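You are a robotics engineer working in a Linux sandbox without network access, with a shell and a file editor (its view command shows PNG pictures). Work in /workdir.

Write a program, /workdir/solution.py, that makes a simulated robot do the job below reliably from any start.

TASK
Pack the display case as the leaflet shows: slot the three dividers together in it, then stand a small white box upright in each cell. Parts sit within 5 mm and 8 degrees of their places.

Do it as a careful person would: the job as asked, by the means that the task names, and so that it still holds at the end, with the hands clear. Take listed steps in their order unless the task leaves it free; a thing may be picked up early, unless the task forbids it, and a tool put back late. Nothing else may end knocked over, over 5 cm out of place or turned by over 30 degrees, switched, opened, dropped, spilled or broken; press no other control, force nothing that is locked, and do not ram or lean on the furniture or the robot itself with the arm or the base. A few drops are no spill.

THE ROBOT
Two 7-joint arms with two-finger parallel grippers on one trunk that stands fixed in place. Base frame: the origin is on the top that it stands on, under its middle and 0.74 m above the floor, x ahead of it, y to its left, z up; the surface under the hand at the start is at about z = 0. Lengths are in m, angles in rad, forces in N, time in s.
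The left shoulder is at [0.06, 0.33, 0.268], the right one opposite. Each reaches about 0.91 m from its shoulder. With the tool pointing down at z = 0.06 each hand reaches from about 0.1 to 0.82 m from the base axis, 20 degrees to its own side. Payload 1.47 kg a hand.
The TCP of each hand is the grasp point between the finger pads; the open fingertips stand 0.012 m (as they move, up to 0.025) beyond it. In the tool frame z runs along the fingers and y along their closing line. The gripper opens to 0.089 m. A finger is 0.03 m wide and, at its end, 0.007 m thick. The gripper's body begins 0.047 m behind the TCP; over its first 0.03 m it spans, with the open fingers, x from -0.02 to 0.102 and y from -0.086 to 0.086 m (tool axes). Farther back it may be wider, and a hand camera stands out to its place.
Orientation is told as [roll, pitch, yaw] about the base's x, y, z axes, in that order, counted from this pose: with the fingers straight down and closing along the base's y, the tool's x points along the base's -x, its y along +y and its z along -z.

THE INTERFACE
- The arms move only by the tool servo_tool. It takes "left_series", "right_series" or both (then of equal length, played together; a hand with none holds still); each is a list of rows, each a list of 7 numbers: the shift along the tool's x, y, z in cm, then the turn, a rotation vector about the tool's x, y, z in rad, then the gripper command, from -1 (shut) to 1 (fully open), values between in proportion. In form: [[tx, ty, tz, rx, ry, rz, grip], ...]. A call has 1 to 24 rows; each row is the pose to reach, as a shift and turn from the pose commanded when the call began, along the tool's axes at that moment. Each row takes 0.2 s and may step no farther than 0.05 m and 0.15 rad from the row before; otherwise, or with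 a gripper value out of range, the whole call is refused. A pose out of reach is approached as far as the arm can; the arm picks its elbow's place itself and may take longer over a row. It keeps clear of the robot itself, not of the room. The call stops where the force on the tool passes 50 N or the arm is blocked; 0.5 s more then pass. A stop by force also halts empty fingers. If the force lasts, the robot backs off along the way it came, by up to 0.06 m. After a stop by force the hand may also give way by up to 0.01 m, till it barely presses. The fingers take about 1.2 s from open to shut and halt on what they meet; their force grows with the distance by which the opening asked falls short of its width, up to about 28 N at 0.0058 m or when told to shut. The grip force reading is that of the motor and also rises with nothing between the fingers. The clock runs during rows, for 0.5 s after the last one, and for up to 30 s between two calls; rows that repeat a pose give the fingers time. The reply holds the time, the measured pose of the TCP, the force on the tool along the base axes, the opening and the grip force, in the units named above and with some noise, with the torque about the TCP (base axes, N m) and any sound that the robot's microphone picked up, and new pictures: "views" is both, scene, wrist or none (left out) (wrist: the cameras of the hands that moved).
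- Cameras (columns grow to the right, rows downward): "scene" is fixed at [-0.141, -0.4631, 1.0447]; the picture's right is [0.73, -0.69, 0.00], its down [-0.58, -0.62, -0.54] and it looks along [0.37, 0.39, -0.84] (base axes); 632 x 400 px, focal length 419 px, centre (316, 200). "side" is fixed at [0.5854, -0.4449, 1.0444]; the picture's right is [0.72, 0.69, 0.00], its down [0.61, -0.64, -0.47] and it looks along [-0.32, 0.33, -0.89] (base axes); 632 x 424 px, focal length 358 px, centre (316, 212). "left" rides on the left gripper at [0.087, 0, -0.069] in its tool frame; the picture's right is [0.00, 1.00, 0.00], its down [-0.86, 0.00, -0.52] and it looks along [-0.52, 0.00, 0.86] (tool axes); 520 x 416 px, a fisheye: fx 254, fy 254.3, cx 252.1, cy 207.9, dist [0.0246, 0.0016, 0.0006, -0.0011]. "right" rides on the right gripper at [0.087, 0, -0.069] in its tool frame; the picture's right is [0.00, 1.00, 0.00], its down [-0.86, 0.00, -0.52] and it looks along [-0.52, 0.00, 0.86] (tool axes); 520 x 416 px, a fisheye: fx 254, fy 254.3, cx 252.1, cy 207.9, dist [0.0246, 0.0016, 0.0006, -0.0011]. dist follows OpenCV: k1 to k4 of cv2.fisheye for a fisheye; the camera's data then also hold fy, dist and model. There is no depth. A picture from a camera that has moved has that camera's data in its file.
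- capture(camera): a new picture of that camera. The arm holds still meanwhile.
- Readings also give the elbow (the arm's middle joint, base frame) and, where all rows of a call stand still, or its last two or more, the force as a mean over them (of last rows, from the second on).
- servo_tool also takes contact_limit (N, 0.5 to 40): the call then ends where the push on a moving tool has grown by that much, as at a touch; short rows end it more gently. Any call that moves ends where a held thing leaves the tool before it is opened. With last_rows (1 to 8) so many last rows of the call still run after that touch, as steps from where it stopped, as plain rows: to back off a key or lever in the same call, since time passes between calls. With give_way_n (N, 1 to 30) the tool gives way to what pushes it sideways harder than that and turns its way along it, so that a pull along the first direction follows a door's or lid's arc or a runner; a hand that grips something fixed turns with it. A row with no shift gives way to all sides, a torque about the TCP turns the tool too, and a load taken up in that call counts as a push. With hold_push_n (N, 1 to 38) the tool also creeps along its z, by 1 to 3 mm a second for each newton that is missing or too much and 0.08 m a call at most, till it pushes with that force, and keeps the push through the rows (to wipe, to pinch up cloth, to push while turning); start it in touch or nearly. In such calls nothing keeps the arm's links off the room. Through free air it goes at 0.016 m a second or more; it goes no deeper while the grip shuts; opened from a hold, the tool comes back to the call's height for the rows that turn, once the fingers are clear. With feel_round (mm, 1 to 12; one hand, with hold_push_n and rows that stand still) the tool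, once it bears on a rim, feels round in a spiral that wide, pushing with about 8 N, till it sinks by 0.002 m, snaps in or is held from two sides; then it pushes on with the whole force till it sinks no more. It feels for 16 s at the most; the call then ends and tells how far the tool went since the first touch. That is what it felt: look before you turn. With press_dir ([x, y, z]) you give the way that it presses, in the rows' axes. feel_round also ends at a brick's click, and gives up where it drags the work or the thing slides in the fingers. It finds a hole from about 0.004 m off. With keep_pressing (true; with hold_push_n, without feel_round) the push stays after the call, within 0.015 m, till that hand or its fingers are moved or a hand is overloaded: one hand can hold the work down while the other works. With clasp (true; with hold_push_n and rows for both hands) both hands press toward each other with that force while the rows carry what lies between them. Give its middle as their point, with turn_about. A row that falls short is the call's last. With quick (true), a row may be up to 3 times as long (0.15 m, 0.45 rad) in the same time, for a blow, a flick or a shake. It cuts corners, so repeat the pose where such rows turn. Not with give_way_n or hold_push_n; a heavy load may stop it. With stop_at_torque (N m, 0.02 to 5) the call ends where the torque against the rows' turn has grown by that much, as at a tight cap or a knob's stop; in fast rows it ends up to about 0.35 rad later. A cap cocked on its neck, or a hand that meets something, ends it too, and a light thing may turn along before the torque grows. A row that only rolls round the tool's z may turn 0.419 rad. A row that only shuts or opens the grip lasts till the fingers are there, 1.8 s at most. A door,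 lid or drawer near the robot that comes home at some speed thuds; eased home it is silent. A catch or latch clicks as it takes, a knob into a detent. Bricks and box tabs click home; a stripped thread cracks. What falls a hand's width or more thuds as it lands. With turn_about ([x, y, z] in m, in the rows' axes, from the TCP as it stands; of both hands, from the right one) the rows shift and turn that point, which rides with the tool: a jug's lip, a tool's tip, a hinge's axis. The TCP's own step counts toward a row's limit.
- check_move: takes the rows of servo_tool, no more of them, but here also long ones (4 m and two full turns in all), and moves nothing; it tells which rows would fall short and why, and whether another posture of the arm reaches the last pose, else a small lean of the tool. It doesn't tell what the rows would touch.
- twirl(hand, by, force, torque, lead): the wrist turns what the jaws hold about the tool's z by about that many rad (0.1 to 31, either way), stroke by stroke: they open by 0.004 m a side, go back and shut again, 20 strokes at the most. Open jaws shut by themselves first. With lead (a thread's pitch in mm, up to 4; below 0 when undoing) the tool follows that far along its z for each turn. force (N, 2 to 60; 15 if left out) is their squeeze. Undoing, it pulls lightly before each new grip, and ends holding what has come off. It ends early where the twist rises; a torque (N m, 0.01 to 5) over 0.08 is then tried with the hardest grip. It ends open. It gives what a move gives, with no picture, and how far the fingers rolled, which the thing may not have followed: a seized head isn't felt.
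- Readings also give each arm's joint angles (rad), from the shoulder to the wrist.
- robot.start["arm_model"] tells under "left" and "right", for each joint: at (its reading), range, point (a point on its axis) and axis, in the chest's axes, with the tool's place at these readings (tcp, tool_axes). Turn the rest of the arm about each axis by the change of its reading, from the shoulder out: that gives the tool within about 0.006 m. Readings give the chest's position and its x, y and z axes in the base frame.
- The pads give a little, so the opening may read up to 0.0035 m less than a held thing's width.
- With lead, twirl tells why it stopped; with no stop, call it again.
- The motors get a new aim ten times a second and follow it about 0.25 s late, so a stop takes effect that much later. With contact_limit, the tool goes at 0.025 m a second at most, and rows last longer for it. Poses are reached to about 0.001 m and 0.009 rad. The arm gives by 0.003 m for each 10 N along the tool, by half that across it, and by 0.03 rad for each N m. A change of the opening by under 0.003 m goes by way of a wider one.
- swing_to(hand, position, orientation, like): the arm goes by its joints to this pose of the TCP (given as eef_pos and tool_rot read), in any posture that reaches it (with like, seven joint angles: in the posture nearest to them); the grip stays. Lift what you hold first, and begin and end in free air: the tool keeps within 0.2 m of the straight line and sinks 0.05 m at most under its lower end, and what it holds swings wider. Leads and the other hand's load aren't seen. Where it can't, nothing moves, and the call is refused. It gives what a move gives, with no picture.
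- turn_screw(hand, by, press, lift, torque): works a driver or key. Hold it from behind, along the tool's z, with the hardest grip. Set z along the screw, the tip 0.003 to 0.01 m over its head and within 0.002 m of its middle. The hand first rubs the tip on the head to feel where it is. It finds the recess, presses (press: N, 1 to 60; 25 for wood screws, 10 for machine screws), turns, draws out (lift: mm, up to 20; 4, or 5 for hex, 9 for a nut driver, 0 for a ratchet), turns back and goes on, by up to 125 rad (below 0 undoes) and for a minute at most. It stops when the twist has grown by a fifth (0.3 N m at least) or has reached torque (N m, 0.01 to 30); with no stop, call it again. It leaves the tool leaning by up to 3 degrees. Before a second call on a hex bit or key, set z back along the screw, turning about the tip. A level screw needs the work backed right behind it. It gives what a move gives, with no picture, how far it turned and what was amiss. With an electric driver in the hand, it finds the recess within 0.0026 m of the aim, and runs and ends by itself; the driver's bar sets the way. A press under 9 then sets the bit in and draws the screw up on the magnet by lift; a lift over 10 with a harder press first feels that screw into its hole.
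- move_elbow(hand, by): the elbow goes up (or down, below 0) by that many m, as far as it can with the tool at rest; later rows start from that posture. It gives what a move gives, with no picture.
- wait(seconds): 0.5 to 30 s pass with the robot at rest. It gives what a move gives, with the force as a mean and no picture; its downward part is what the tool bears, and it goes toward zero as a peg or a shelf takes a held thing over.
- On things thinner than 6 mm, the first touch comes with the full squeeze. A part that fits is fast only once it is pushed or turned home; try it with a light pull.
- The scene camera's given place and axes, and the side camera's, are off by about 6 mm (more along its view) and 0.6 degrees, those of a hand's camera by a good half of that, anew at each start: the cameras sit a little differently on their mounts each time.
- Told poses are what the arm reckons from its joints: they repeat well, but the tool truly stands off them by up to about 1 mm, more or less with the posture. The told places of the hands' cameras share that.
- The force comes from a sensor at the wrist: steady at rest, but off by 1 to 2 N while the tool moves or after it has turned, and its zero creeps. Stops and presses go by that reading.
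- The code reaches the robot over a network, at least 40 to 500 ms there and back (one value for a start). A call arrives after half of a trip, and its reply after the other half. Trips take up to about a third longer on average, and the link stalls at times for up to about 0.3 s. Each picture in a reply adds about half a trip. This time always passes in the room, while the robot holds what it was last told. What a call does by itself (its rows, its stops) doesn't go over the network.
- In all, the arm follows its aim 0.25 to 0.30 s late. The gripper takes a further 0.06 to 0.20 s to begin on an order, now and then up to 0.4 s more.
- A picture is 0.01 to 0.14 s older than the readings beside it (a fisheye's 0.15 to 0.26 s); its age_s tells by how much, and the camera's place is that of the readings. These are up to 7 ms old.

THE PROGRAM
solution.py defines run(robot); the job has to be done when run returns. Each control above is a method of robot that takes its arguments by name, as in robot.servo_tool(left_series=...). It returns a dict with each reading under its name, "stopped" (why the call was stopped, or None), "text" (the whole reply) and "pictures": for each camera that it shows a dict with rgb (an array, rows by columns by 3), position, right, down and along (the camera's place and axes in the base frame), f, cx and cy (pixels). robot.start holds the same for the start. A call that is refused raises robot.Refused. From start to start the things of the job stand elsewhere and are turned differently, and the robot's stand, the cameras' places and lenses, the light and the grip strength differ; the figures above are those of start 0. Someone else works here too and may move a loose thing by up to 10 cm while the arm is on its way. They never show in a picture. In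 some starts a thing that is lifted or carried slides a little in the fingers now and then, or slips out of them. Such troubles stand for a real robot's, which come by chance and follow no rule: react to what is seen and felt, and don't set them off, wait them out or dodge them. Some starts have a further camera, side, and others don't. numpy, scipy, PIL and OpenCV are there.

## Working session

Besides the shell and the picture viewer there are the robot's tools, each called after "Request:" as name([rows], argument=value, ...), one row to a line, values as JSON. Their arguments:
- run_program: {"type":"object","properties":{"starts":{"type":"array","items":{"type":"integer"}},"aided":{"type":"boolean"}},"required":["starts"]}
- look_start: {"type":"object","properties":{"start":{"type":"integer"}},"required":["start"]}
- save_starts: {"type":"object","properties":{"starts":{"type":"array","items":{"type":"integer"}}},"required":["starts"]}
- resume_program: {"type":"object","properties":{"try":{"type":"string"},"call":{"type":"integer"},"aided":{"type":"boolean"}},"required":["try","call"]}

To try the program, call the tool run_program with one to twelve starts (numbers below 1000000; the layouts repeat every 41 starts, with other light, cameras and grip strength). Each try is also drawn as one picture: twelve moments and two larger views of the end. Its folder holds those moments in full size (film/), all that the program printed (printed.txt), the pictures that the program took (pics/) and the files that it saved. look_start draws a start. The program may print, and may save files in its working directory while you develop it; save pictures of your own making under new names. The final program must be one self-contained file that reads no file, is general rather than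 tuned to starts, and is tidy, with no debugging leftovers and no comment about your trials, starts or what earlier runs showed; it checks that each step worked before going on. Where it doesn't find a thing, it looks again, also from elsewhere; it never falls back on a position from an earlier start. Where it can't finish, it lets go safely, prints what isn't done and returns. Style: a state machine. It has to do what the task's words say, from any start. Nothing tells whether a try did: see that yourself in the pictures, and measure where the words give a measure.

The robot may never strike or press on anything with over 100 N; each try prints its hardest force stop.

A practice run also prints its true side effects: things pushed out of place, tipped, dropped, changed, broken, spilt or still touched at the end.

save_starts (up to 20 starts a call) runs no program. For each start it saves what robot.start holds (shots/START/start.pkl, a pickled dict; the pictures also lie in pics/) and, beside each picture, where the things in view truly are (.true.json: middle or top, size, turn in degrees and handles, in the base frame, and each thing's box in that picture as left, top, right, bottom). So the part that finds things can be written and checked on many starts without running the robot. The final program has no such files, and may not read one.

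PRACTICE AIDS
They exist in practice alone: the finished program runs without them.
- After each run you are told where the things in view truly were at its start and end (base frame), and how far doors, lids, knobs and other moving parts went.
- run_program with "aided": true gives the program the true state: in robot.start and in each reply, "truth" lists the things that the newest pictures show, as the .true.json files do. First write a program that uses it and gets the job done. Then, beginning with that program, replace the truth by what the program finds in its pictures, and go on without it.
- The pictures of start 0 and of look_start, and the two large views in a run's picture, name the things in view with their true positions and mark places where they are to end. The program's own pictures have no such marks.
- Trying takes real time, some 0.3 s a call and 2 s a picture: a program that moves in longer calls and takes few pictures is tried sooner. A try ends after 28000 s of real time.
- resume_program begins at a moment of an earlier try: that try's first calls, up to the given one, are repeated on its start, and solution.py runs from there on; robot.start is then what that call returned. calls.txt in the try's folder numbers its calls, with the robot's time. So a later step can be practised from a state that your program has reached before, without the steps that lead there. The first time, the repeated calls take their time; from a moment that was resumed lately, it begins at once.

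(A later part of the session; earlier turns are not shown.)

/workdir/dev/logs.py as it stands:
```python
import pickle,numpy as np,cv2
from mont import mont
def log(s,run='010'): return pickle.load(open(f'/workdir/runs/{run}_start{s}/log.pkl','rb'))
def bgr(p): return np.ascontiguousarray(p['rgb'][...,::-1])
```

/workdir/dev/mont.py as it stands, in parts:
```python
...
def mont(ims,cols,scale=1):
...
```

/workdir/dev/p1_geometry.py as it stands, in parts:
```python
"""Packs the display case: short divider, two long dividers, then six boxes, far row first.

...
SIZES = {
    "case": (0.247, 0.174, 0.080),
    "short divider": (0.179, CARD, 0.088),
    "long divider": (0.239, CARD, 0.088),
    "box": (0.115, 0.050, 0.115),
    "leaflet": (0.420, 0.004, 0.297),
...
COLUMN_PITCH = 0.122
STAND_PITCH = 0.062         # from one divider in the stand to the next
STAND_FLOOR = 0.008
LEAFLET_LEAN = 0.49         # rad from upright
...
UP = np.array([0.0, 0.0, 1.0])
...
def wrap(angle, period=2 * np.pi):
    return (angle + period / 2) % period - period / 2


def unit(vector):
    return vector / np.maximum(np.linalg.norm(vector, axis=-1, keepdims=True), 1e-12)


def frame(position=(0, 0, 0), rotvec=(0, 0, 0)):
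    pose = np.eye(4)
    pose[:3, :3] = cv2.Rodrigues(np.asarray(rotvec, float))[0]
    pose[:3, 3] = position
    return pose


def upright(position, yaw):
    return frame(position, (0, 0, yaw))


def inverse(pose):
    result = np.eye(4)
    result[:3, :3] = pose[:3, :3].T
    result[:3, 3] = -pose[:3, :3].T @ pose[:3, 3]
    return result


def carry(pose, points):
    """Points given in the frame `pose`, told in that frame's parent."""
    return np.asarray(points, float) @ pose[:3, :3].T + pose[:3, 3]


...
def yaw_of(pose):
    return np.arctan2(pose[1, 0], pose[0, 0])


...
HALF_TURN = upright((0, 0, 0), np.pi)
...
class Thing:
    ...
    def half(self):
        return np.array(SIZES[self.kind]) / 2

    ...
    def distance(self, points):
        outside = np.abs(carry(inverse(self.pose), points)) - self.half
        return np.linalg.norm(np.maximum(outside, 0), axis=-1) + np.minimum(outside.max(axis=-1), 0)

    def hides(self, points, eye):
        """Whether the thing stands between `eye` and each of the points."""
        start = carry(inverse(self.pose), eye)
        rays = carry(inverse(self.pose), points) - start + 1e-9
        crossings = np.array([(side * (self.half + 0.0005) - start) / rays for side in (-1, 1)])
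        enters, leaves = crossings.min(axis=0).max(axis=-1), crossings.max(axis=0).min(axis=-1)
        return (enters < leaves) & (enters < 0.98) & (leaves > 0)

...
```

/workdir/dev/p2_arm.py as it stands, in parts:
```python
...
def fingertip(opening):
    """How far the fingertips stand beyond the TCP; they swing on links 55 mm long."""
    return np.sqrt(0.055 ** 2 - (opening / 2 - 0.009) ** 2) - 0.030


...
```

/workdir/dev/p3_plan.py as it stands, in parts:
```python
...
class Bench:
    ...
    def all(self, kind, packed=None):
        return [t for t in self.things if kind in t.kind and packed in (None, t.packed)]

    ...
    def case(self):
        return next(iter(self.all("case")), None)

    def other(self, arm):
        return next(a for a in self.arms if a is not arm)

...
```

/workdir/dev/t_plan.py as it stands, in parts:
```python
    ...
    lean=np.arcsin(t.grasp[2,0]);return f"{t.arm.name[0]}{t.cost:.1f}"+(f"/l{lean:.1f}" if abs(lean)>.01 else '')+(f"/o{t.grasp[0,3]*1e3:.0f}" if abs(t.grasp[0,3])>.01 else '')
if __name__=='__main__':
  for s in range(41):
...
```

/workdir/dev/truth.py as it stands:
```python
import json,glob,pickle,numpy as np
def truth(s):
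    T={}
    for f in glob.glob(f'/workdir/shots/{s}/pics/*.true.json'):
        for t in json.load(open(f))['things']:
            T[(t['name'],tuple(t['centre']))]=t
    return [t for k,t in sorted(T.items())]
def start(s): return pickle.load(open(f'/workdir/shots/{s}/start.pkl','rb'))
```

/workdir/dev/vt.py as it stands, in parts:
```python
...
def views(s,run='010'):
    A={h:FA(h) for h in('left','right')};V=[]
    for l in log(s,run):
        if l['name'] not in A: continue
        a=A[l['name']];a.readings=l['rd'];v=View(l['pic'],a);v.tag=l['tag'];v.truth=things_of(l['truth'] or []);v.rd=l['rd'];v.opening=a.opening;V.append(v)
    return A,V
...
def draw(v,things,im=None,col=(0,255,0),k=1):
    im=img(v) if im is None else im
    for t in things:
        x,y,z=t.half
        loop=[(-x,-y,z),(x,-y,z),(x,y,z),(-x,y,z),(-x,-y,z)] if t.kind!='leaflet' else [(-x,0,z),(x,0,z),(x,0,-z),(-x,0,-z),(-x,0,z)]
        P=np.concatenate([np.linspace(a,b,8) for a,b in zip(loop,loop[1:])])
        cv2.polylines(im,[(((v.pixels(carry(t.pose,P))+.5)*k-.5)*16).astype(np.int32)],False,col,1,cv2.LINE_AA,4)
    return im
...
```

View /workdir/v/c.png

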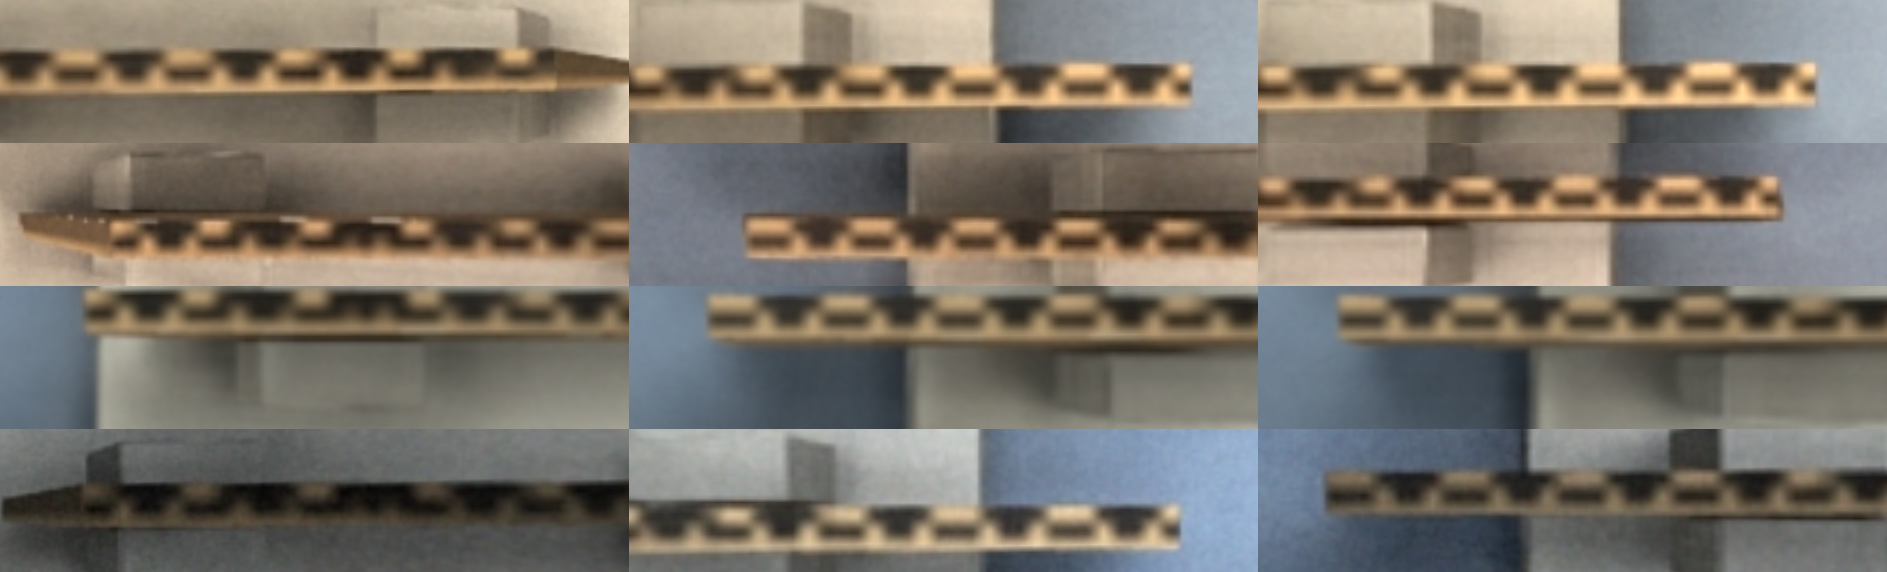

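```bash
cd /workdir/dev; cat > p4_vision.py <<'E'


# ------------------------------------------------------------------------------ pictures

FLUTE_PITCH = 0.0076    # of the wavy layer that shows in the card's cut edges
STRIPE_END = 0.0535     # the two pink stripes on a box's top, from its middle
STRIPE_SIDE = 0.0167
BOX_ROUNDING = 0.004


class View:
    """A picture from a hand's camera, with the place that it was taken from."""

    def __init__(self, picture, arm):
        self.rgb = picture["rgb"].astype(np.float32) + 4
        self.usual_red = np.median(self.rgb[..., 0])
        self.arm, self.tool = arm, arm.pose
        self.told = np.eye(4)
        self.told[:3] = np.transpose([picture[key] for key in ("right", "down", "along", "position")])
        self.focus = np.array([picture["f"], picture["fy"]])
        self.centre = np.array([picture["cx"], picture["cy"]])
        self.distortion = np.r_[picture["dist"][::-1], 1]
        self.clear = self.clear_of_hand(arm.opening)

    @property
    def pose(self):
        return self.told @ frame(self.arm.camera_error[:3], self.arm.camera_error[3:6])

    @property
    def eye(self):
        return self.pose[:3, 3]

    def pixels(self, points):
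        local = carry(inverse(self.pose), points)
        radius = np.maximum(np.hypot(local[..., 0], local[..., 1]), 1e-9)
        angle = np.minimum(np.arctan2(radius, local[..., 2]), 1.5)
        scale = angle * np.polyval(self.distortion, angle ** 2) / radius
        return self.centre + self.focus * (1 + self.arm.camera_error[6]) * local[..., :2] * scale[..., None]

    def clear_of_hand(self, opening):
        """1 where the picture shows the room, 0 on the gripper and outside the lens's circle."""
        mask = np.zeros(self.rgb.shape[:2], np.uint8)
        cv2.circle(mask, self.centre.astype(int).tolist(), int(1.06 * self.focus[0]), 1, -1)
        tip, pad = fingertip(opening), opening / 2
        solids = [[(x, y, z) for x in (-0.02, 0.03) for y in (-0.05, 0, 0.05) for z in (-0.058, -0.07)]]
        finger = ((-0.001, -0.002), (0.009, -0.002), (-0.001, 0.06), (0.016, 0.04))
        links = ((0, 0.04), (0.028, 0.042), (0.05, 0.09), (-0.01, 0.09))
        for side, outline in itertools.product((-1, 1), (finger, links)):
            solids.append([(x, side * (pad + y), tip - z) for x in (-0.017, 0.017) for y, z in outline])
        for solid in solids:
            cv2.fillConvexPoly(mask, cv2.convexHull(self.pixels(carry(self.tool, solid)).astype(np.int32)), 0)
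        return mask.astype(np.float32)

    def sample(self, points, hiders=()):
        """The colours at a table of points, and whether each point is in sight."""
        pixels = self.pixels(points).astype(np.float32)
        seen = cv2.remap(self.clear, pixels, None, cv2.INTER_LINEAR) > 0.99
        for thing in hiders:
            seen &= ~thing.hides(points, self.eye)
        return np.maximum(cv2.remap(self.rgb, pixels, None, cv2.INTER_LINEAR), 4), seen


def ramp(values, low, high):
    return np.clip((values - low) / (high - low), 0, 1)


def brownness(colours):
    red, green, blue = np.moveaxis(colours, -1, 0)
    return ramp(blue / red, 0.82, 0.7) * ramp(blue / green, 0.93, 0.86) * ramp(green / red, 1.02, 0.95)


def pinkness(colours):
    return np.log(colours[..., 0] / colours[..., 1])


def lattice(*axes):
    return np.array(list(itertools.product(*axes)), float)


# ------------------------------------------------------------------------------ finding things
# A likeness tells, for each of many upright poses, how much (0 to 1) a view looks as if the
# thing stood there. `look(probes)` gives the colours at points of the thing's own frame.


def outline_probes(half_length, half_width, margin):
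    """Three points by each side of a rectangle, `margin` outside it."""
    shares = np.array([-0.65, 0, 0.65])
    return np.r_[lattice((-half_length - margin, half_length + margin), shares * half_width, [0]),
                 lattice((-half_width - margin, half_width + margin), shares * half_length, [0])[:, (1, 0, 2)]]


def lighter_inside(inside, outside):
    sides = ramp(inside[..., 0] / outside[..., 0], 1.04, 1.3).reshape(-1, 4, 3).mean(axis=2)
    return 0.75 * sides.mean(axis=1) + 0.25 * sides.min(axis=1)


def case_likeness(look, half):
    inside, outside = (brownness(look(outline_probes(*half[:2], margin) + UP * half[2])) for margin in (-0.007, 0.005))
    return (inside * (1 - outside)).mean(axis=1) * brownness(look(outline_probes(*half[:2] / 2, 0) + UP * half[2])).mean(axis=1)


def leaflet_likeness(look, half):
    inside, outside = (look(outline_probes(half[0], half[2], margin)[:, (0, 2, 1)]) for margin in (-0.009, 0.012))
    return lighter_inside(inside, outside)


def box_likeness(look, half):
    inside, outside = (look(outline_probes(*half[:2], margin) + UP * half[2]) for margin in (-0.005, 0.004))
    lengthwise = np.linspace(-0.045, 0.045, 4)
    stripes, plain = (look(lattice(lengthwise, (-y, y), half[2:])) for y in (STRIPE_SIDE, 0.006))
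    glare = ramp(plain[..., 1], 250, 257)
    striped = np.maximum(ramp(pinkness(stripes) - pinkness(plain), 0.005, 0.04), 0.6 * glare).mean(axis=1)
    white = ramp(np.ptp(np.log(plain[..., 0] / plain[..., 2]), axis=1), 0.35, 0.2) * (1 - brownness(plain).mean(axis=1))
    return white * np.sqrt(lighter_inside(inside, outside) * striped)


def divider_likeness(look, half):
    lengthwise = np.linspace(-1, 1, 8) * (half[0] - 0.005)

    def brown(xs, y, heights):
        return [brownness(look(lattice(xs, [side * y], heights))) for side in (-1, 1)]

    face = np.maximum(*brown(lengthwise, 0.001, (0, half[2] - 0.004))).mean(axis=1)
    beside = np.minimum(*brown(lengthwise, 0.006, half[2:])).mean(axis=1)
    beyond = np.maximum(*brown((-half[0] - 0.007, half[0] + 0.007), 0.001, [half[2] - 0.004])).mean(axis=1)
    return face ** 2 * (1 - 0.7 * beside) * (1 - 0.5 * beyond)


LIKENESSES = {"case": case_likeness, "leaflet": leaflet_likeness, "box": box_likeness,
              "short divider": divider_likeness, "long divider": divider_likeness}


def standing(kind, place):
    """The thing as it stands on the bench or in its stand at (x, y, yaw)."""
    lean = LEAFLET_LEAN if kind == "leaflet" else 0
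    z = SIZES[kind][2] / 2 * np.cos(lean) + (STAND_FLOOR if "divider" in kind else 0)
    return Thing(kind, upright((*place[:2], z), place[2]) @ frame(rotvec=(-lean, 0, 0)))


def likeness(kind, places, views, hiders):
    """The likeness over all views for each place (x, y, yaw); near, steep and whole views count most."""
    model = standing(kind, (0, 0, 0))
    total, weights = np.zeros(len(places)), np.full(len(places), 0.1)
    middles = np.c_[places[:, :2], np.full(len(places), model.middle[2] + model.half[2] * (kind != "leaflet"))]
    for view in views:
        way = view.eye - middles
        shown = np.flatnonzero(unit(way) @ view.pose[:3, 2] < -0.5)
        sights = []

        def look(probes):
            x, y, z = carry(model.pose, probes).T
            spots = places[shown, :1] + 1j * places[shown, 1:2] + np.exp(1j * places[shown, 2:]) * (x + 1j * y)
            colours, seen = view.sample(np.dstack(np.broadcast_arrays(spots.real, spots.imag, z)))
            sights.append(seen)
            return colours

        if len(shown):
            score = LIKENESSES[kind](look, model.half)
            weight = ramp(np.hstack(sights).mean(axis=1), 0.6, 1) ** 3
            weight *= unit(way[shown])[:, 2] ** 2 / np.linalg.norm(way[shown], axis=1)
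            for thing in hiders:
                weight *= ~thing.hides(middles[shown], view.eye)
            total[shown] += weight * score
            weights[shown] += weight
    return total / weights


def likely_spots(kind, spots, views, hiders):
    """The spots (x, y) where the views best agree on the colour of the thing's middle."""
    model = standing(kind, (0, 0, 0))
    if "divider" in kind:
        probes = lattice([0], [0], (0, 0.02, 0.04))
    else:
        probes = lattice((-0.012, 0.012), (-0.012, 0.012), [model.half[2] * (kind != "leaflet")])
    points = np.c_[spots, np.full(len(spots), model.middle[2])][:, None] + probes
    total, count = np.zeros(len(spots)), np.ones(len(spots))
    for view, chunk in itertools.product(views, np.array_split(np.arange(len(spots)), 1 + len(spots) // 30000)):
        colours, seen = view.sample(points[chunk], hiders)
        brown = brownness(colours)
        fits = brown if kind not in ("box", "leaflet") else ramp(colours[..., 0] / view.usual_red, 0.9, 2) * (1 - brown)
        total[chunk] += (fits * seen).sum(axis=1)
        count[chunk] += seen.sum(axis=1)
    return spots[np.argsort(-total / count)[:1500]]


def find(kind, views, known, most, least=0.5):
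    """Up to `most` things of a kind that stand clear of the known ones: [(likeness, thing)], best first."""
    pitch = 0.005 if kind == "box" or "divider" in kind else 0.01
    hiders = [thing for thing in known if thing.kind == "leaflet"]
    spots = lattice(np.arange(-0.1, 0.85, pitch), np.arange(-0.95, 0.95, pitch))
    for thing in known:
        spots = spots[thing.distance(np.c_[spots, np.full(len(spots), 0.07)]) > 0.015]
    spots = likely_spots(kind, spots, views, hiders)
    yaws = np.linspace(-np.pi, 0, 36, endpoint=False)
    scores = np.array([likeness(kind, np.c_[spots, np.full(len(spots), yaw)], views, hiders) for yaw in yaws])
    places, scores = np.c_[spots, yaws[scores.argmax(axis=0)]], scores.max(axis=0)
    found = []
    for _ in range(most + 6):
        if scores.max() < least / 2:
            break
        place = places[scores.argmax()]
        scores[np.linalg.norm(spots - place[:2], axis=1) < 0.025] = 0
        for step in (0.6 * pitch, 0.4 * pitch, 0.2 * pitch):
            trials = place + lattice(*[range(-2, 3)] * 3) * step * (1, 1, 2 / SIZES[kind][0])
            results = likeness(kind, trials, views, hiders)
            place = trials[results >= 0.97 * results.max()].mean(axis=0)
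        found.append((results.max(), standing(kind, place)))
    return without_overlaps([pair for pair in found if pair[0] >= least], known)[:most]


def without_overlaps(found, known):
    kept = []
    for score, thing in sorted(found, key=lambda pair: -pair[0]):
        spine = carry(thing.pose, lattice(np.linspace(-0.6, 0.6, 9) * thing.half[0], [0], [0]))
        if all(other.distance(spine).min() > 0.012 for other in known + [t for _, t in kept]):
            kept.append((score, thing))
    return kept


# ------------------------------------------------------------------------------ measuring
# A mark is a short straight piece of a thing's outline or pattern. Its response rates each
# place across it, from right to left; above 1 means that the mark shows there.


def steps(profile, spacing, blur=0.0007):
    """The height of the step at each place of a profile."""
    return ndimage.gaussian_filter1d(profile, blur / spacing, axis=0, order=1, mode="nearest") * 2.5 * blur / spacing


def card_edge(colours, _along, spacing):
    """Card, whether light or dark, gives way to something that isn't brown."""
    profile = colours.mean(axis=0)
    strangeness = profile @ (-0.5, 0, 1)
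    inside = np.roll(strangeness / profile.mean(axis=1), round(0.002 / spacing))
    return steps(strangeness, spacing) * ramp(inside, 0.4, 0.3) / 6


def flutes(colours, along, spacing):
    """A cut edge of the card is light and dark by turns."""
    shade = colours.sum(axis=-1)
    window = np.hanning(len(along) + 2)[1:-1]
    shade = shade - np.average(shade, axis=0, weights=window)
    wave = (window * np.exp(2j * np.pi * along / FLUTE_PITCH)) @ shade / window.sum()
    return ndimage.gaussian_filter1d(np.abs(wave), 0.0012 / spacing, mode="nearest") / 3


def box_edge(colours, _along, spacing):
    return -steps(colours[..., 0].mean(axis=0), spacing) / 12


def stripe(colours, _along, spacing):
    rise, half_width = steps(pinkness(colours.mean(axis=0)), spacing), round(0.0035 / spacing)
    return (np.roll(rise, half_width) - np.roll(rise, -half_width)) / 0.03


def stripe_end(colours, _along, spacing):
    return -steps(pinkness(colours.mean(axis=0)), spacing) / 0.025


@dataclass
class Mark:
    response: object
    middle: np.ndarray
    along: np.ndarray
    length: float


def marks_along(response, start, end, length):
    start, end = np.array(start, float), np.array(end, float)
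    whole = np.linalg.norm(end - start)
    count = max(1, round(whole / length))
    return [Mark(response, start + (end - start) * (k + 0.5) / count, unit(end - start), whole / count)
            for k in range(count)]


def marks_of(thing, eye):
    """The marks, in the thing's frame, that show from `eye`; the thing lies to their right."""
    x, y, z = thing.half
    eye = carry(inverse(thing.pose), eye)
    marks = []
    for s in (-1, 1):
        if thing.kind == "case":
            marks += marks_along(card_edge, (s * 0.008, s * y, z), (s * (x - 0.004), s * y, z), 0.02)
            marks += marks_along(card_edge, (-s * (x - 0.004), s * y, z), (-s * 0.008, s * y, z), 0.02)
            marks += marks_along(card_edge, (s * x, s * (y - 0.004), z), (s * x, -s * (y - 0.004), z), 0.02)
        elif thing.kind == "box":
            marks += marks_along(stripe, (-0.05, s * STRIPE_SIDE, z), (0.05, s * STRIPE_SIDE, z), 0.02)
            side, end = rounded_edge(y, z, s * eye[1], eye[2]), rounded_edge(x, z, s * eye[0], eye[2])
            marks += marks_along(box_edge, (-s * 0.05, s * side[0], side[1]), (s * 0.05, s * side[0], side[1]), 0.033)
            marks += marks_along(box_edge, (s * end[0], s * 0.012, end[1]), (s * end[0], -s * 0.012, end[1]), 0.012)
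            if s * eye[0] > 0:
                marks += [Mark(stripe_end, np.array([s * STRIPE_END, middle, z]), np.array([0, -s, 0]), 0.0025)
                          for middle in np.add.outer((-STRIPE_SIDE, STRIPE_SIDE), (-0.0013, 0.0013)).flat]
        else:
            marks += marks_along(flutes, (s * 0.003, 0, z), (s * (x - 0.004), 0, z), 0.027)
            lower_corner = -z + 0.005 if thing.kind == "long divider" else 0.005
            corner = (s * x, 0, z if s * eye[0] < x else lower_corner)
            marks += [Mark(card_edge, np.array(corner), np.array([0, -s, 0]), 0.001)] * (2 - 2 * thing.packed)
    return marks


def rounded_edge(half, top, eye_out, eye_up):
    """Where on a box's rounded top edge the light top seems to end: (outward, upward)."""
    angle = np.clip(np.arctan2(eye_up - top, half - eye_out), 0, np.pi / 2 if eye_out < half else 1.1)
    return half - BOX_ROUNDING * (1 - np.sin(angle)), top - BOX_ROUNDING * (1 - np.cos(angle))


def sight(view, thing, reach, hiders):
    """Seeks the thing's marks within `reach` of where they should be: [(mark, pixel)]."""
    spacing, found = 0.00025, []
    across = np.arange(-reach - 0.005, reach + 0.005, spacing)
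    hiders = [other for other in hiders if other is not thing and other.distance(thing.middle) < 0.3]
    for mark in marks_of(thing, view.eye):
        along = np.linspace(-0.5, 0.5, 2 + int(mark.length / 0.0007)) * mark.length
        line = mark.middle + across[:, None] * np.cross(UP, mark.along)
        points = carry(thing.pose, line + along[:, None, None] * mark.along)
        colours, seen = view.sample(points)
        seen = seen.all(axis=0) & view.sample(points[[0, -1]], hiders)[1].all(axis=0)
        usable = ndimage.binary_erosion(seen, iterations=6) & (np.abs(across) < reach)
        response = mark.response(colours, along, spacing) * usable
        k = int(np.argmax(response))
        if response[k] > 1 and usable[k - 1] and usable[k + 1]:
            before, peak, after = response[k - 1:k + 2]
            place = line[k] + (line[k + 1] - line[k]) * (after - before) / (4 * peak - 2 * before - 2 * after)
            found.append((mark, view.pixels(carry(thing.pose, place))))
    return found


def misses(view, pose, sightings):
    """By how many pixels the marks of a thing at `pose` miss their sightings."""
    if not sightings:
        return np.zeros(0)
    middles, alongs, pixels = map(np.array, zip(*[(mark.middle, mark.along, pixel) for mark, pixel in sightings]))
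    expected = view.pixels(carry(pose, middles))
    way = unit(view.pixels(carry(pose, middles + 0.001 * alongs)) - expected)
    return way[:, 0] * (pixels - expected)[:, 1] - way[:, 1] * (pixels - expected)[:, 0]


def best_fit(residuals, spreads):
    """The changes, each expected within its spread, that best do away with the residuals (pixels)."""
    spreads = np.array(spreads)

    def without_strays(scaled):
        errors = residuals(scaled * spreads)
        return np.r_[2 * np.sign(errors) * np.sqrt(np.log1p((errors / 0.7) ** 2)), scaled]

    rough = least_squares(lambda scaled: np.r_[residuals(scaled * spreads), 0.3 * scaled], 0 * spreads, loss="soft_l1")
    return least_squares(without_strays, rough.x).x * spreads


def nudged(pose, change):
    return pose @ upright((change[0], change[1], 0), change[2])


def measure(thing, view, reach, hiders, spreads=(0.005, 0.005, 0.05)):
    """Moves an upright thing to where the view shows it; gives the marks that agree with that."""
    for within in (reach, 0.003):
        sightings = sight(view, thing, within, hiders)
        change = best_fit(lambda change: misses(view, nudged(thing.pose, change), sightings), spreads)
        thing.pose = nudged(thing.pose, change)
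    return [mark for (mark, _), miss in zip(sightings, misses(view, thing.pose, sightings)) if abs(miss) < 2]


def calibrate(views, case, hiders):
    """Finds, from several views of the case, its pose and how their camera sits on its mount.

    Gives the number of marks that agree with the result.
    """
    arm = views[0].arm
    for reach in (0.014, 0.003):
        sightings = [sight(view, case, reach, hiders) for view in views]

        def residuals(change):
            arm.camera_error = change[3:]
            return np.concatenate([misses(v, nudged(case.pose, change), s) for v, s in zip(views, sightings)])

        change = best_fit(residuals, [0.01, 0.01, 0.1, 0.003, 0.003, 0.005, 0.007, 0.007, 0.007, 0.003])
        errors = residuals(change)
        case.pose = nudged(case.pose, change)
    return np.sum(np.abs(errors) < 1)
E
cat > t_find.py <<'E'
from vt import *
import pickle
def alltruth(W):
    T=[]
    for v in W:
        for t in v.truth:
            if all(np.linalg.norm(t.middle-u.middle)>.01 for u in T): T.append(t)
    return T
def rep(F,T):
    o=[]
    for sc,t in F:
        c=[u for u in T if u.kind==t.kind];u=min(c,key=lambda u:np.linalg.norm(u.middle-t.middle))
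        d=np.linalg.norm((u.middle-t.middle)[:2])*1e3
        o.append(f'{sc:.2f}:{d:.0f}/{np.degrees(wrap(yaw_of(t.pose)-yaw_of(u.pose),np.pi)):.0f}' if d<25 else f'[{sc:.2f} X{d:.0f}]')
    return ' '.join(o)
if __name__=='__main__':
  cal={}
  for s in S:
    A,V=views(s);W=[v for v in V if v.tag=='survey'];W2=[v for v in V if v.tag in('survey','calib')];T=alltruth(W2);t0=time.time()
    C=find('case',W,[],2,.2);L=find('leaflet',W,[C[0][1]],2,.2);print(s,'case',rep(C,T),'leaf',rep(L,T),round(time.time()-t0))
    K=[C[0][1],L[0][1]]
    for a in A.values(): calibrate([v for v in W2 if v.arm is a],K[0],K)
    cal[s]={h:a.camera_error for h,a in A.items()};t0=time.time()
    print('   box',rep(find('box',W2,K,8,.2),T),round(time.time()-t0))
    print('   long',rep(find('long divider',W2,K,4,.2),T),' short',rep(find('short divider',W2,K,4,.2),T),round(time.time()-t0),flush=True)
  pickle.dump(cal,open('/tmp/cal.pkl','wb'))
E
python t_find.py
```

```text
18 case 0.78:4/-0 leaf [0.59 X149] [0.47 X482] 5
   box 0.93:5/0 0.92:1/1 0.90:4/0 0.88:1/2 0.86:2/-0 0.82:1/-1 [0.35 X370] 6
   long 0.94:1/0 0.84:1/0 [0.54 X71]  short 0.82:1/-0 [0.80 X66] [0.75 X127] 24
0 case 0.95:2/-1 [0.36 X324] leaf [0.57 X157] [0.57 X164] 5
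   box 0.98:2/-0 0.97:1/-0 0.95:1/0 0.94:2/0 0.89:3/0 0.69:3/2 7
   long 0.79:0/1 0.75:2/-0 [0.58 X62]  short 0.90:3/0 [0.73 X71] [0.68 X127] 23
29 case 0.79:5/-0 leaf 0.64:6/2 [0.54 X554] 4
   box 0.97:2/-0 0.97:1/-0 0.97:1/0 0.96:1/0 0.95:2/1 0.83:2/1 6
   long 0.89:2/0 [0.52 X62] 0.48:3/1  short [0.82 X68] 0.79:1/0 [0.63 X126] 23
6 case 0.97:3/1 leaf [0.52 X165] [0.51 X297] 5
   box 0.98:1/-0 0.98:2/1 0.97:1/-0 0.93:1/-0 0.92:1/-1 [0.40 X159] 7
   long 0.90:1/-0 0.76:1/0 [0.44 X60]  short [0.83 X127] 0.73:2/1 [0.69 X69] 22
22 case 0.97:4/-1 leaf 0.57:9/-2 [0.55 X423] 5
   box 0.95:1/-0 0.94:1/-1 0.89:2/-0 0.88:1/1 0.86:1/1 0.84:2/0 7
   long [0.66 X36] [0.50 X62] [0.43 X64]  short [0.83 X128] 0.74:2/-0 [0.57 X65] 24
8 case 0.75:2/-1 leaf [0.58 X255] [0.56 X313] 5
   box 0.92:2/0 0.88:1/-0 0.82:1/0 0.79:1/-1 [0.48 X35] [0.40 X280] 6
   long 0.89:1/0 0.49:5/1 [0.48 X63]  short [0.78 X128] 0.74:2/-1 [0.51 X84] 16
33 case 0.87:6/-0 leaf [0.65 X271] [0.63 X98] 4
   box 0.96:1/0 0.93:2/-0 0.84:2/-1 0.52:15/1 [0.48 X28] [0.36 X175] [0.32 X401] 7
   long 0.88:3/-1 0.66:9/-1  short [0.82 X129] [0.81 X70] 0.58:1/-1 17
2 case 0.71:6/3 leaf [0.56 X90] [0.55 X230] 4
   box 0.85:1/-0 0.81:1/-0 0.80:1/0 0.75:2/0 0.73:4/-1 0.72:1/-0 [0.38 X371] [0.36 X385] 6
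   long 0.85:13/-1 0.55:1/-1 [0.38 X71]  short [0.76 X123] 0.66:2/-0 [0.56 X68] 19
```

```bash
cd /workdir/dev; cat > /tmp/a.py <<'E'
import sys;sys.path.insert(0,'/workdir/dev')
from t_find import *
cal=pickle.load(open('/tmp/cal.pkl','rb'));ims=[]
for s in (18,8,2):
    A,V=views(s);W=[v for v in V if v.tag=='survey'];T=alltruth(W)
    for h in A: A[h].camera_error=cal[s][h]
    ims+=[draw(v,T) for v in W[1:]]
cv2.imwrite('../v/c.png',mont(ims,5,.75))
E
python /tmp/a.py
```

```text
(no output)
```

View /workdir/v/c.png

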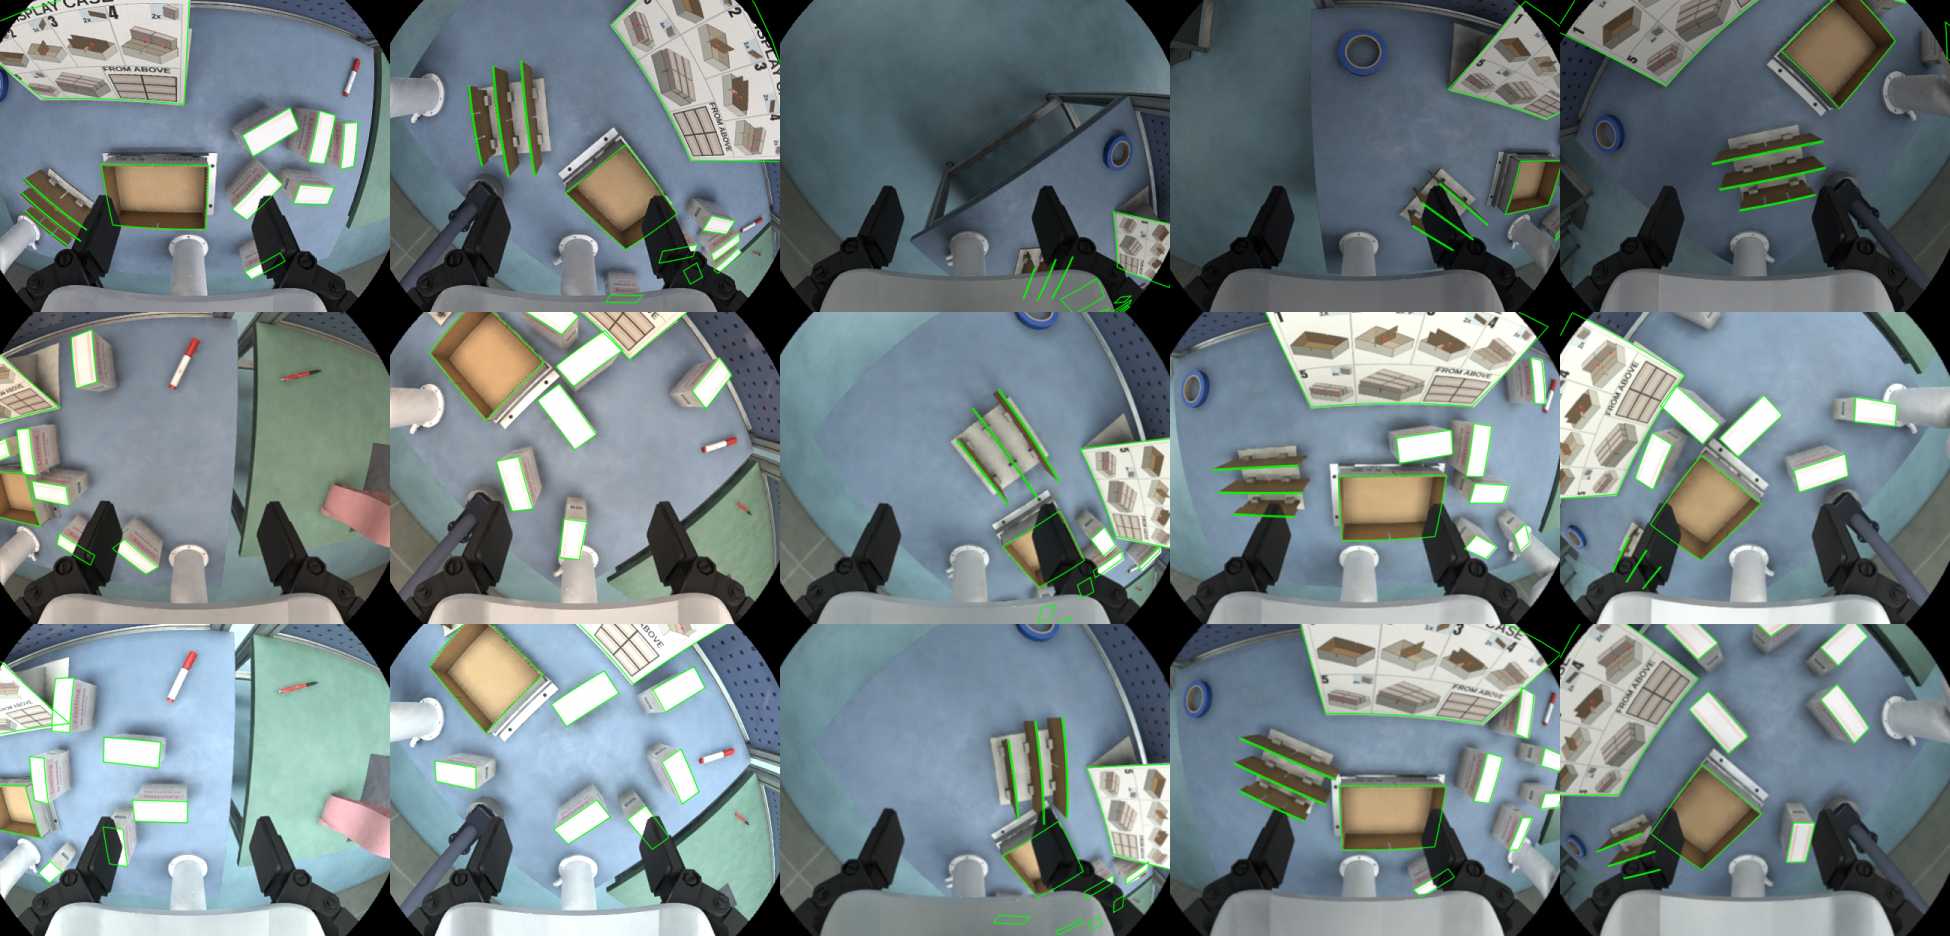

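```bash
cd /workdir/dev; python - <<'E'
s=open('p4_vision.py').read()
a=s.index('def leaflet_likeness');b=s.index('def box_likeness')
s=s[:a]+'''def leaflet_likeness(look, half):
    """Judged by its lower half, since its top is mostly out of the picture."""
    def border(margin):
        return look(np.r_[lattice((-half[0] - margin, half[0] + margin), [0], half[2] * np.array([-0.85, -0.5, -0.15])),
                          lattice(np.linspace(-0.9, 0.9, 6) * half[0], [0], [-half[2] - margin])])

    outside = border(0.012)
    sheet = look(lattice(np.linspace(-0.9, 0.9, 6) * half[0], [0], half[2] * np.array([-0.9, -0.5, -0.1])))
    light = ramp(sheet[..., 0] / np.median(outside[..., 0], axis=1, keepdims=True), 1.1, 1.4).mean(axis=1)
    return lighter_inside(border(-0.012), outside) * ramp(light, 0.2, 0.75)


'''+s[b:]
s=s.replace('''LIKENESSES = {"case": case_likeness, "leaflet": leaflet_likeness, "box": box_likeness,
''','''def stand_likeness(look, _half):
    return np.mean([divider_likeness(lambda probes, y=y: look(probes + (0, y, 0)), np.array(SIZES[kind]) / 2)
                    for kind, y in STAND_SLOTS], axis=0)


LIKENESSES = {"case": case_likeness, "leaflet": leaflet_likeness, "box": box_likeness, "stand": stand_likeness,
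''')
s=s.replace('''(STAND_FLOOR if "divider" in kind else 0)''','''(STAND_FLOOR if kind in CARDS else 0)''').replace('''    if "divider" in kind:
        probes''','''    if kind in CARDS:
        probes''').replace('''pitch = 0.005 if kind == "box" or "divider" in kind else 0.01''','''pitch = 0.01 if kind in ("case", "leaflet") else 0.005''')
s=s.replace('''BOX_ROUNDING = 0.004
''','''BOX_ROUNDING = 0.004
CARDS = ("short divider", "long divider", "stand")
''')
open('p4_vision.py','w').write(s)
s=open('p1_geometry.py').read()
s=s.replace('''    "box": (0.115''','''    "stand": (0.239, 0.127, 0.088),     # the three dividers as they wait side by side
    "box": (0.115''').replace('''STAND_PITCH = 0.062         # from one divider in the stand to the next
''','''STAND_SLOTS = (("short divider", -0.062), ("long divider", 0.0), ("long divider", 0.062))
''')
open('p1_geometry.py','w').write(s)
s=open('t_find.py').read()
s=s.replace("""print('   long',rep(find('long divider',W2,K,4,.2),T),' short',rep(find('short divider',W2,K,4,.2),T),""","""print('   stand',[rep([(sc,Thing(k,t.pose@frame((0,y,0)))) for k,y in STAND_SLOTS],T) for sc,t in find('stand',W2,K,2,.2)],""")
open('t_find.py','w').write(s)
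E
python t_find.py
```

```text
18 case 0.78:4/-0 leaf 0.91:8/0 [0.59 X74] 5
   box 0.92:1/1 0.90:4/0 0.88:1/2 0.86:2/-0 0.86:2/0 0.82:1/-1 6
   stand ['0.87:0/0 0.87:1/0 0.87:1/0'] 32
0 case 0.95:2/-1 [0.36 X324] leaf 0.97:4/-1 [0.56 X116] 6
   box 0.98:2/-0 0.97:1/-0 0.95:1/0 0.94:2/0 0.89:3/0 0.69:3/2 8
   stand ['0.61:2/0 0.61:2/0 0.61:2/0'] 34
29 case 0.79:5/-0 leaf 0.96:5/-1 [0.50 X140] 7
   box 0.97:2/-0 0.97:1/-0 0.97:1/0 0.96:1/0 0.95:2/1 0.83:2/1 6
   stand ['0.73:1/0 0.73:1/0 0.73:1/0'] 27
6 case 0.97:3/1 leaf 0.81:9/0 [0.52 X112] 5
   box 0.98:1/-0 0.98:1/1 0.98:1/-0 0.93:1/-0 0.92:1/-1 0.90:2/-0 6
   stand ['0.72:2/-0 0.72:2/-0 0.72:3/-0'] 25
22 case 0.97:4/-1 leaf 0.96:4/-0 [0.52 X118] 5
   box 0.95:1/-0 0.94:1/-1 0.89:2/-0 0.88:1/1 0.86:1/1 0.84:2/0 6
   stand ['0.70:3/-0 0.70:3/-0 0.70:3/-0'] 21
8 case 0.75:2/-1 leaf 0.94:4/0 [0.42 X308] 5
   box 0.93:2/0 0.89:1/-0 0.86:2/1 0.82:1/-0 0.80:4/1 0.79:1/-1 7
   stand ['0.61:1/0 0.61:1/0 0.61:1/0'] 22
33 case 0.87:6/-0 leaf 0.96:2/-1 [0.70 X234] 4
   box 0.98:2/-0 0.96:1/0 0.96:1/0 0.96:3/-0 0.94:4/0 0.88:1/-0 6
   stand ['0.76:3/-1 0.76:3/-1 0.76:3/-1'] 23
2 case 0.71:6/3 leaf 0.97:3/-0 [0.49 X191] 5
   box 0.85:1/-0 0.81:1/-0 0.80:1/0 0.75:2/0 0.73:4/-1 0.72:1/-0 [0.33 X372] 7
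   stand ['0.69:1/-0 0.69:0/-0 0.69:1/-0'] 24
```

```bash
cd /workdir/dev; sed -i 's/return spots\[np.argsort(-total \/ count)\[:1500\]\]/return spots[np.argsort(-total \/ count)[:700 if kind in CARDS else 1500]]/' p4_vision.py; cat >> p4_vision.py <<'E'


# ------------------------------------------------------------------------------ the part in the hand


class Hold:
    """A part in the fingers, watched for sliding by comparing its pattern with the picture of the grip."""

    def __init__(self, part, view):
        self.part = part
        self.grasp = self.first_grasp = inverse(part.pose) @ view.tool
        x, y, z = part.half
        near = np.sign(carry(inverse(part.pose), view.eye)[0])
        if part.kind == "box":
            path = np.r_[lattice(np.arange(-0.04, x, 0.001), [z]), lattice([x], np.arange(z, -z + 0.01, -0.002))]
            across, self.stride = np.linspace(-0.0215, 0.0215, 20), 0.003
        else:
            path = lattice(np.arange(near * self.grasp[0, 3] - 0.02, x + 0.009, 0.001), [z])
            across, self.stride = (-0.001, 0, 0.001), 0.0012
        self.points = np.array([[(near * along, side, height) for side in across] for along, height in path])
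        self.seen = view.sample(carry(part.pose, self.points))[1][..., None]
        self.pattern = self.patterns(view, np.zeros((1, 3)))[0]

    def slid(self, slide):
        """The part's pose in the tool frame after it slid along, down and round the pinch."""
        pinch = frame(self.first_grasp[:3, 3])
        return inverse(self.first_grasp) @ pinch @ frame((slide[0], 0, slide[1]), (0, slide[2], 0)) @ inverse(pinch)

    def patterns(self, view, slides):
        points = np.array([carry(view.tool @ self.slid(slide), self.points.reshape(-1, 3)) for slide in slides])
        colours = view.sample(points)[0].reshape(-1, *self.points.shape) + 8
        layers = [np.log(colours.sum(axis=-1))]
        blur = (0, 3, 0, 0)
        if self.part.kind == "box":
            layers, blur = layers + [3 * pinkness(colours)], (0, 0, 2, 0)
        detail = np.stack(layers, axis=-1)
        detail = np.tanh((detail - ndimage.gaussian_filter(detail, blur)) / 0.3) * self.seen
        if self.part.kind == "box":
            detail -= 0.75 * ndimage.gaussian_filter1d(detail, 4, axis=1)
        return unit(detail.reshape(len(slides), -1))

    def agreement(self, view, slides):
        chunks = np.array_split(slides, 1 + len(slides) // 300)
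        return np.concatenate([self.patterns(view, chunk) @ self.pattern for chunk in chunks])

    def update(self, view):
        """Finds how the part now sits in the fingers; gives how well its pattern agrees with that (up to 1)."""
        scale = self.stride * np.array([1, 1, 20])
        slides = lattice(*[np.arange(low // s, high // s + 1) * s
                           for low, high, s in zip((-0.012, -0.024, -0.3), (0.012, 0.012, 0.3), scale)])
        scores = self.agreement(view, slides)
        results = []
        for _ in range(5):
            slide = slides[scores.argmax()]
            scores[np.all(np.abs(slides - slide) < 2.5 * scale, axis=1)] = -1
            for share in (0.5, 0.5, 0.5, 0.25, 0.25, 0.25, 0.1, 0.1, 0.1, 0.04, 0.04):
                trials = slide + lattice(*[(-1, 0, 1)] * 3) * scale * share
                agreements = self.agreement(view, trials)
                slide = trials[agreements.argmax()]
            results.append((agreements.max() - 2 * abs(slide[0]), slide))
        score, self.slide = max(results, key=lambda result: result[0])
        self.results = results
        self.grasp = inverse(self.slid(self.slide))
        return score
E
cat > t_meas.py <<'E'
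from t_find import *
cal=pickle.load(open('/tmp/cal.pkl','rb'))
rng=np.random.default_rng(0)
def f(a): return '('+' '.join(f'{x:.1f}' for x in a)+')'
for s in S:
    A,V=views(s)
    for h in A: A[h].camera_error=cal[s][h]
    for v in V:
        if ' ' not in v.tag: continue
        st,k=v.tag.split()
        t=min([t for t in v.truth if k in t.kind],key=lambda t:np.linalg.norm(t.middle-v.tool[:3,3]))
        if carry(inverse(t.pose),v.eye)[0]<0: t.pose=t.pose@HALF_TURN
        if st in('high','hover','grip'):
            if st=='high': print('\n',s,v.arm.name[0],k,end=' ')
            p=Thing(t.kind,nudged(t.pose,rng.normal(size=3)*(.002,.002,.02)*(.3 if st=='grip' else 1)))
            m=measure(p,v,.01,[u for u in v.truth if u is not t]);d=inverse(t.pose)@p.pose
            print(len(m),f([*(d[:2,3]*1e3),np.degrees(yaw_of(d))]),end=' ')
            if st=='grip':
                H=Hold(p,v);g=H.grasp;h0=(inverse(t.pose)@v.tool)[:3,3];print('| y,yaw',f([g[1,3]*1e3,np.degrees(yaw_of(g))]),end=' ')
        if st=='over':
            t0=time.time();sc=H.update(v);alt=max([r[0] for r in H.results if abs(r[1]-H.slide)[:2].max()>.003],default=0)
            print(f'| {sc:.2f}/{alt:.2f}',f([*(H.slide[:2]*1e3),np.degrees(H.slide[2])]),'true',f((h0-(inverse(t.pose)@v.tool)[:3,3])[::2]*1e3),f'{time.time()-t0:.1f}s',end='')
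E
python t_meas.py
```

```text
 18 r short 6 (3.3 -0.6 0.0) 8 (0.7 -1.9 0.1) 3 (0.6 -1.2 -1.0) | y,yaw (-0.7 1.1) | 0.91/0.87 (0.0 -1.9 -1.7) true (0.1 -1.1) 2.5s
 18 r long 10 (-0.1 -0.4 0.4) 8 (-4.6 -1.6 0.3) 3 (0.5 -1.2 -0.6) | y,yaw (0.2 0.6) | 0.87/0.80 (-0.0 0.6 0.9) true (0.9 0.1) 2.5s
 18 l long 8 (-4.3 -0.6 0.3) 10 (2.0 -0.6 0.3) 3 (1.9 0.3 -0.1) | y,yaw (0.8 0.2) | 0.85/0.82 (0.2 -0.2 -0.9) true (0.1 0.6) 2.5s
 18 r box 22 (0.6 -1.0 0.1) 24 (0.4 -1.9 0.0) 13 (0.4 -3.1 0.4) | y,yaw (1.6 -0.2) | 0.80/0.69 (-0.2 0.7 0.0) true (1.1 0.1) 2.2s
 18 r box 23 (-0.5 -0.6 -0.1) 24 (-0.3 -1.9 -0.2) 14 (-0.4 -1.7 0.0) | y,yaw (1.3 -0.2) | 0.83/0.66 (-0.2 0.2 -0.1) true (0.9 -0.2) 2.2s
 18 r box 21 (4.7 -1.1 -0.2) 20 (4.9 -2.1 -0.2) 16 (-1.5 -2.9 0.2) | y,yaw (1.5 -0.2) | 0.77/0.41 (0.4 0.6 0.1) true (-1.1 -0.7) 1.9s
 0 l short 7 (-0.0 -0.1 0.0) 8 (-1.4 0.1 0.0) 3 (1.4 -0.3 0.8) | y,yaw (0.6 -0.7) | 0.92/0.74 (-0.1 -0.1 0.8) true (0.6 -0.4) 2.4s
 0 l long 12 (0.8 0.8 -0.1) 12 (0.3 0.9 0.0) 3 (0.5 0.1 0.3) | y,yaw (0.1 -0.2) | 0.37/0.34 (7.2 5.6 10.1) true (-0.2 -0.2) 2.2s
 0 l long 12 (2.0 0.1 -0.1) 12 (0.8 -0.6 -0.0) 3 (1.2 0.2 -0.5) | y,yaw (0.5 0.3) | 0.74/0.68 (0.6 -0.9 -1.6) true (0.0 0.7) 1.8s
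 0 l box 24 (-0.3 1.1 0.0) 24 (-0.7 1.1 0.1) 15 (-0.6 0.5 -0.2) | y,yaw (-0.3 0.3) | 0.64/0.61 (-0.4 -1.0 -0.3) true (-0.0 0.8) 1.7s
 0 l box 17 (-0.7 1.1 -0.7) 24 (-0.5 0.6 -0.5) 13 (-0.8 -0.3 -0.4) | y,yaw (0.5 0.4) | 0.72/0.43 (0.2 -0.1 -0.1) true (-0.3 0.2) 1.4s
 0 l box 24 (0.0 0.2 0.4) 24 (-0.9 -0.0 0.3) 15 (-1.1 -0.4 -0.2) | y,yaw (0.2 -0.0) | 0.66/0.46 (-1.1 -2.5 -0.5) true (-0.6 0.4) 1.5s
 0 l box 24 (0.7 0.6 -0.3) 24 (-0.2 0.4 -0.2) 13 (0.0 -0.4 -0.4) | y,yaw (0.3 0.4) | 0.69/0.38 (-0.5 -1.5 -0.5) true (1.0 -0.1) 1.4s
 0 r box 24 (-1.4 0.2 0.2) 24 (-2.2 1.4 0.1) 13 (-2.2 0.7 -0.1) | y,yaw (-0.4 -0.0) | 0.62/0.40 (-0.8 -1.5 -0.5) true (-0.7 0.2) 1.4s
 0 l box 24 (-1.0 0.2 0.4) 24 (-1.2 0.2 0.3) 23 (-1.1 0.2 0.2) | y,yaw (-48.0 -0.0) 
 29 l short 8 (-0.5 -1.4 0.2) 8 (-14.4 -1.2 0.2) 3 (-0.4 -0.5 -0.2) | y,yaw (0.8 0.4) | 0.78/0.71 (1.2 -1.9 -2.9) true (0.2 -0.1) 2.2s
 29 r long 12 (-0.3 1.0 0.5) 12 (-0.4 0.6 0.3) 3 (0.7 0.7 0.1) | y,yaw (-0.9 0.0) | 0.83/0.73 (0.1 -0.5 -0.7) true (1.1 0.0) 1.8s
 29 l long 8 (-1.0 -1.2 0.2) 9 (-0.1 -1.0 0.2) 3 (-0.3 0.1 -0.2) | y,yaw (0.5 0.5) | 0.87/0.83 (0.0 0.4 0.6) true (-0.2 -0.3) 1.8s
 29 r box 21 (0.3 -0.1 0.5) 24 (0.0 -0.1 0.5) 13 (-0.3 0.2 0.5) | y,yaw (-0.5 -0.6) | 0.82/0.53 (-0.2 -0.0 0.1) true (-0.0 0.1) 2.1s
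 29 r box 24 (-0.9 -0.7 -0.1) 24 (-0.7 -1.0 -0.1) 13 (-0.9 -0.1 -0.0) | y,yaw (-0.4 0.2) | 0.85/0.58 (0.3 -0.1 0.0) true (1.0 0.4) 1.5s
 6 r short 3 (-2.0 -1.9 -0.1) 3 (-2.2 -1.4 -0.1) 3 (-0.3 -1.3 -0.1) Traceback (most recent call last):
  File "/workdir/dev/t_meas.py", line 19, in <module>
    H=Hold(p,v);g=H.grasp;h0=(inverse(t.pose)@v.tool)[:3,3];print('| y,yaw',f([g[1,3]*1e3,np.degrees(yaw_of(g))]),end=' ')
  File "<string>", line 925, in __init__
  File "<string>", line 73, in carry
ValueError: matmul: Input operand 1 has a mismatch in its core dimension 0, with gufunc signature (n?,k),(k,m?)->(n?,m?) (size 3 is different from 0)
```

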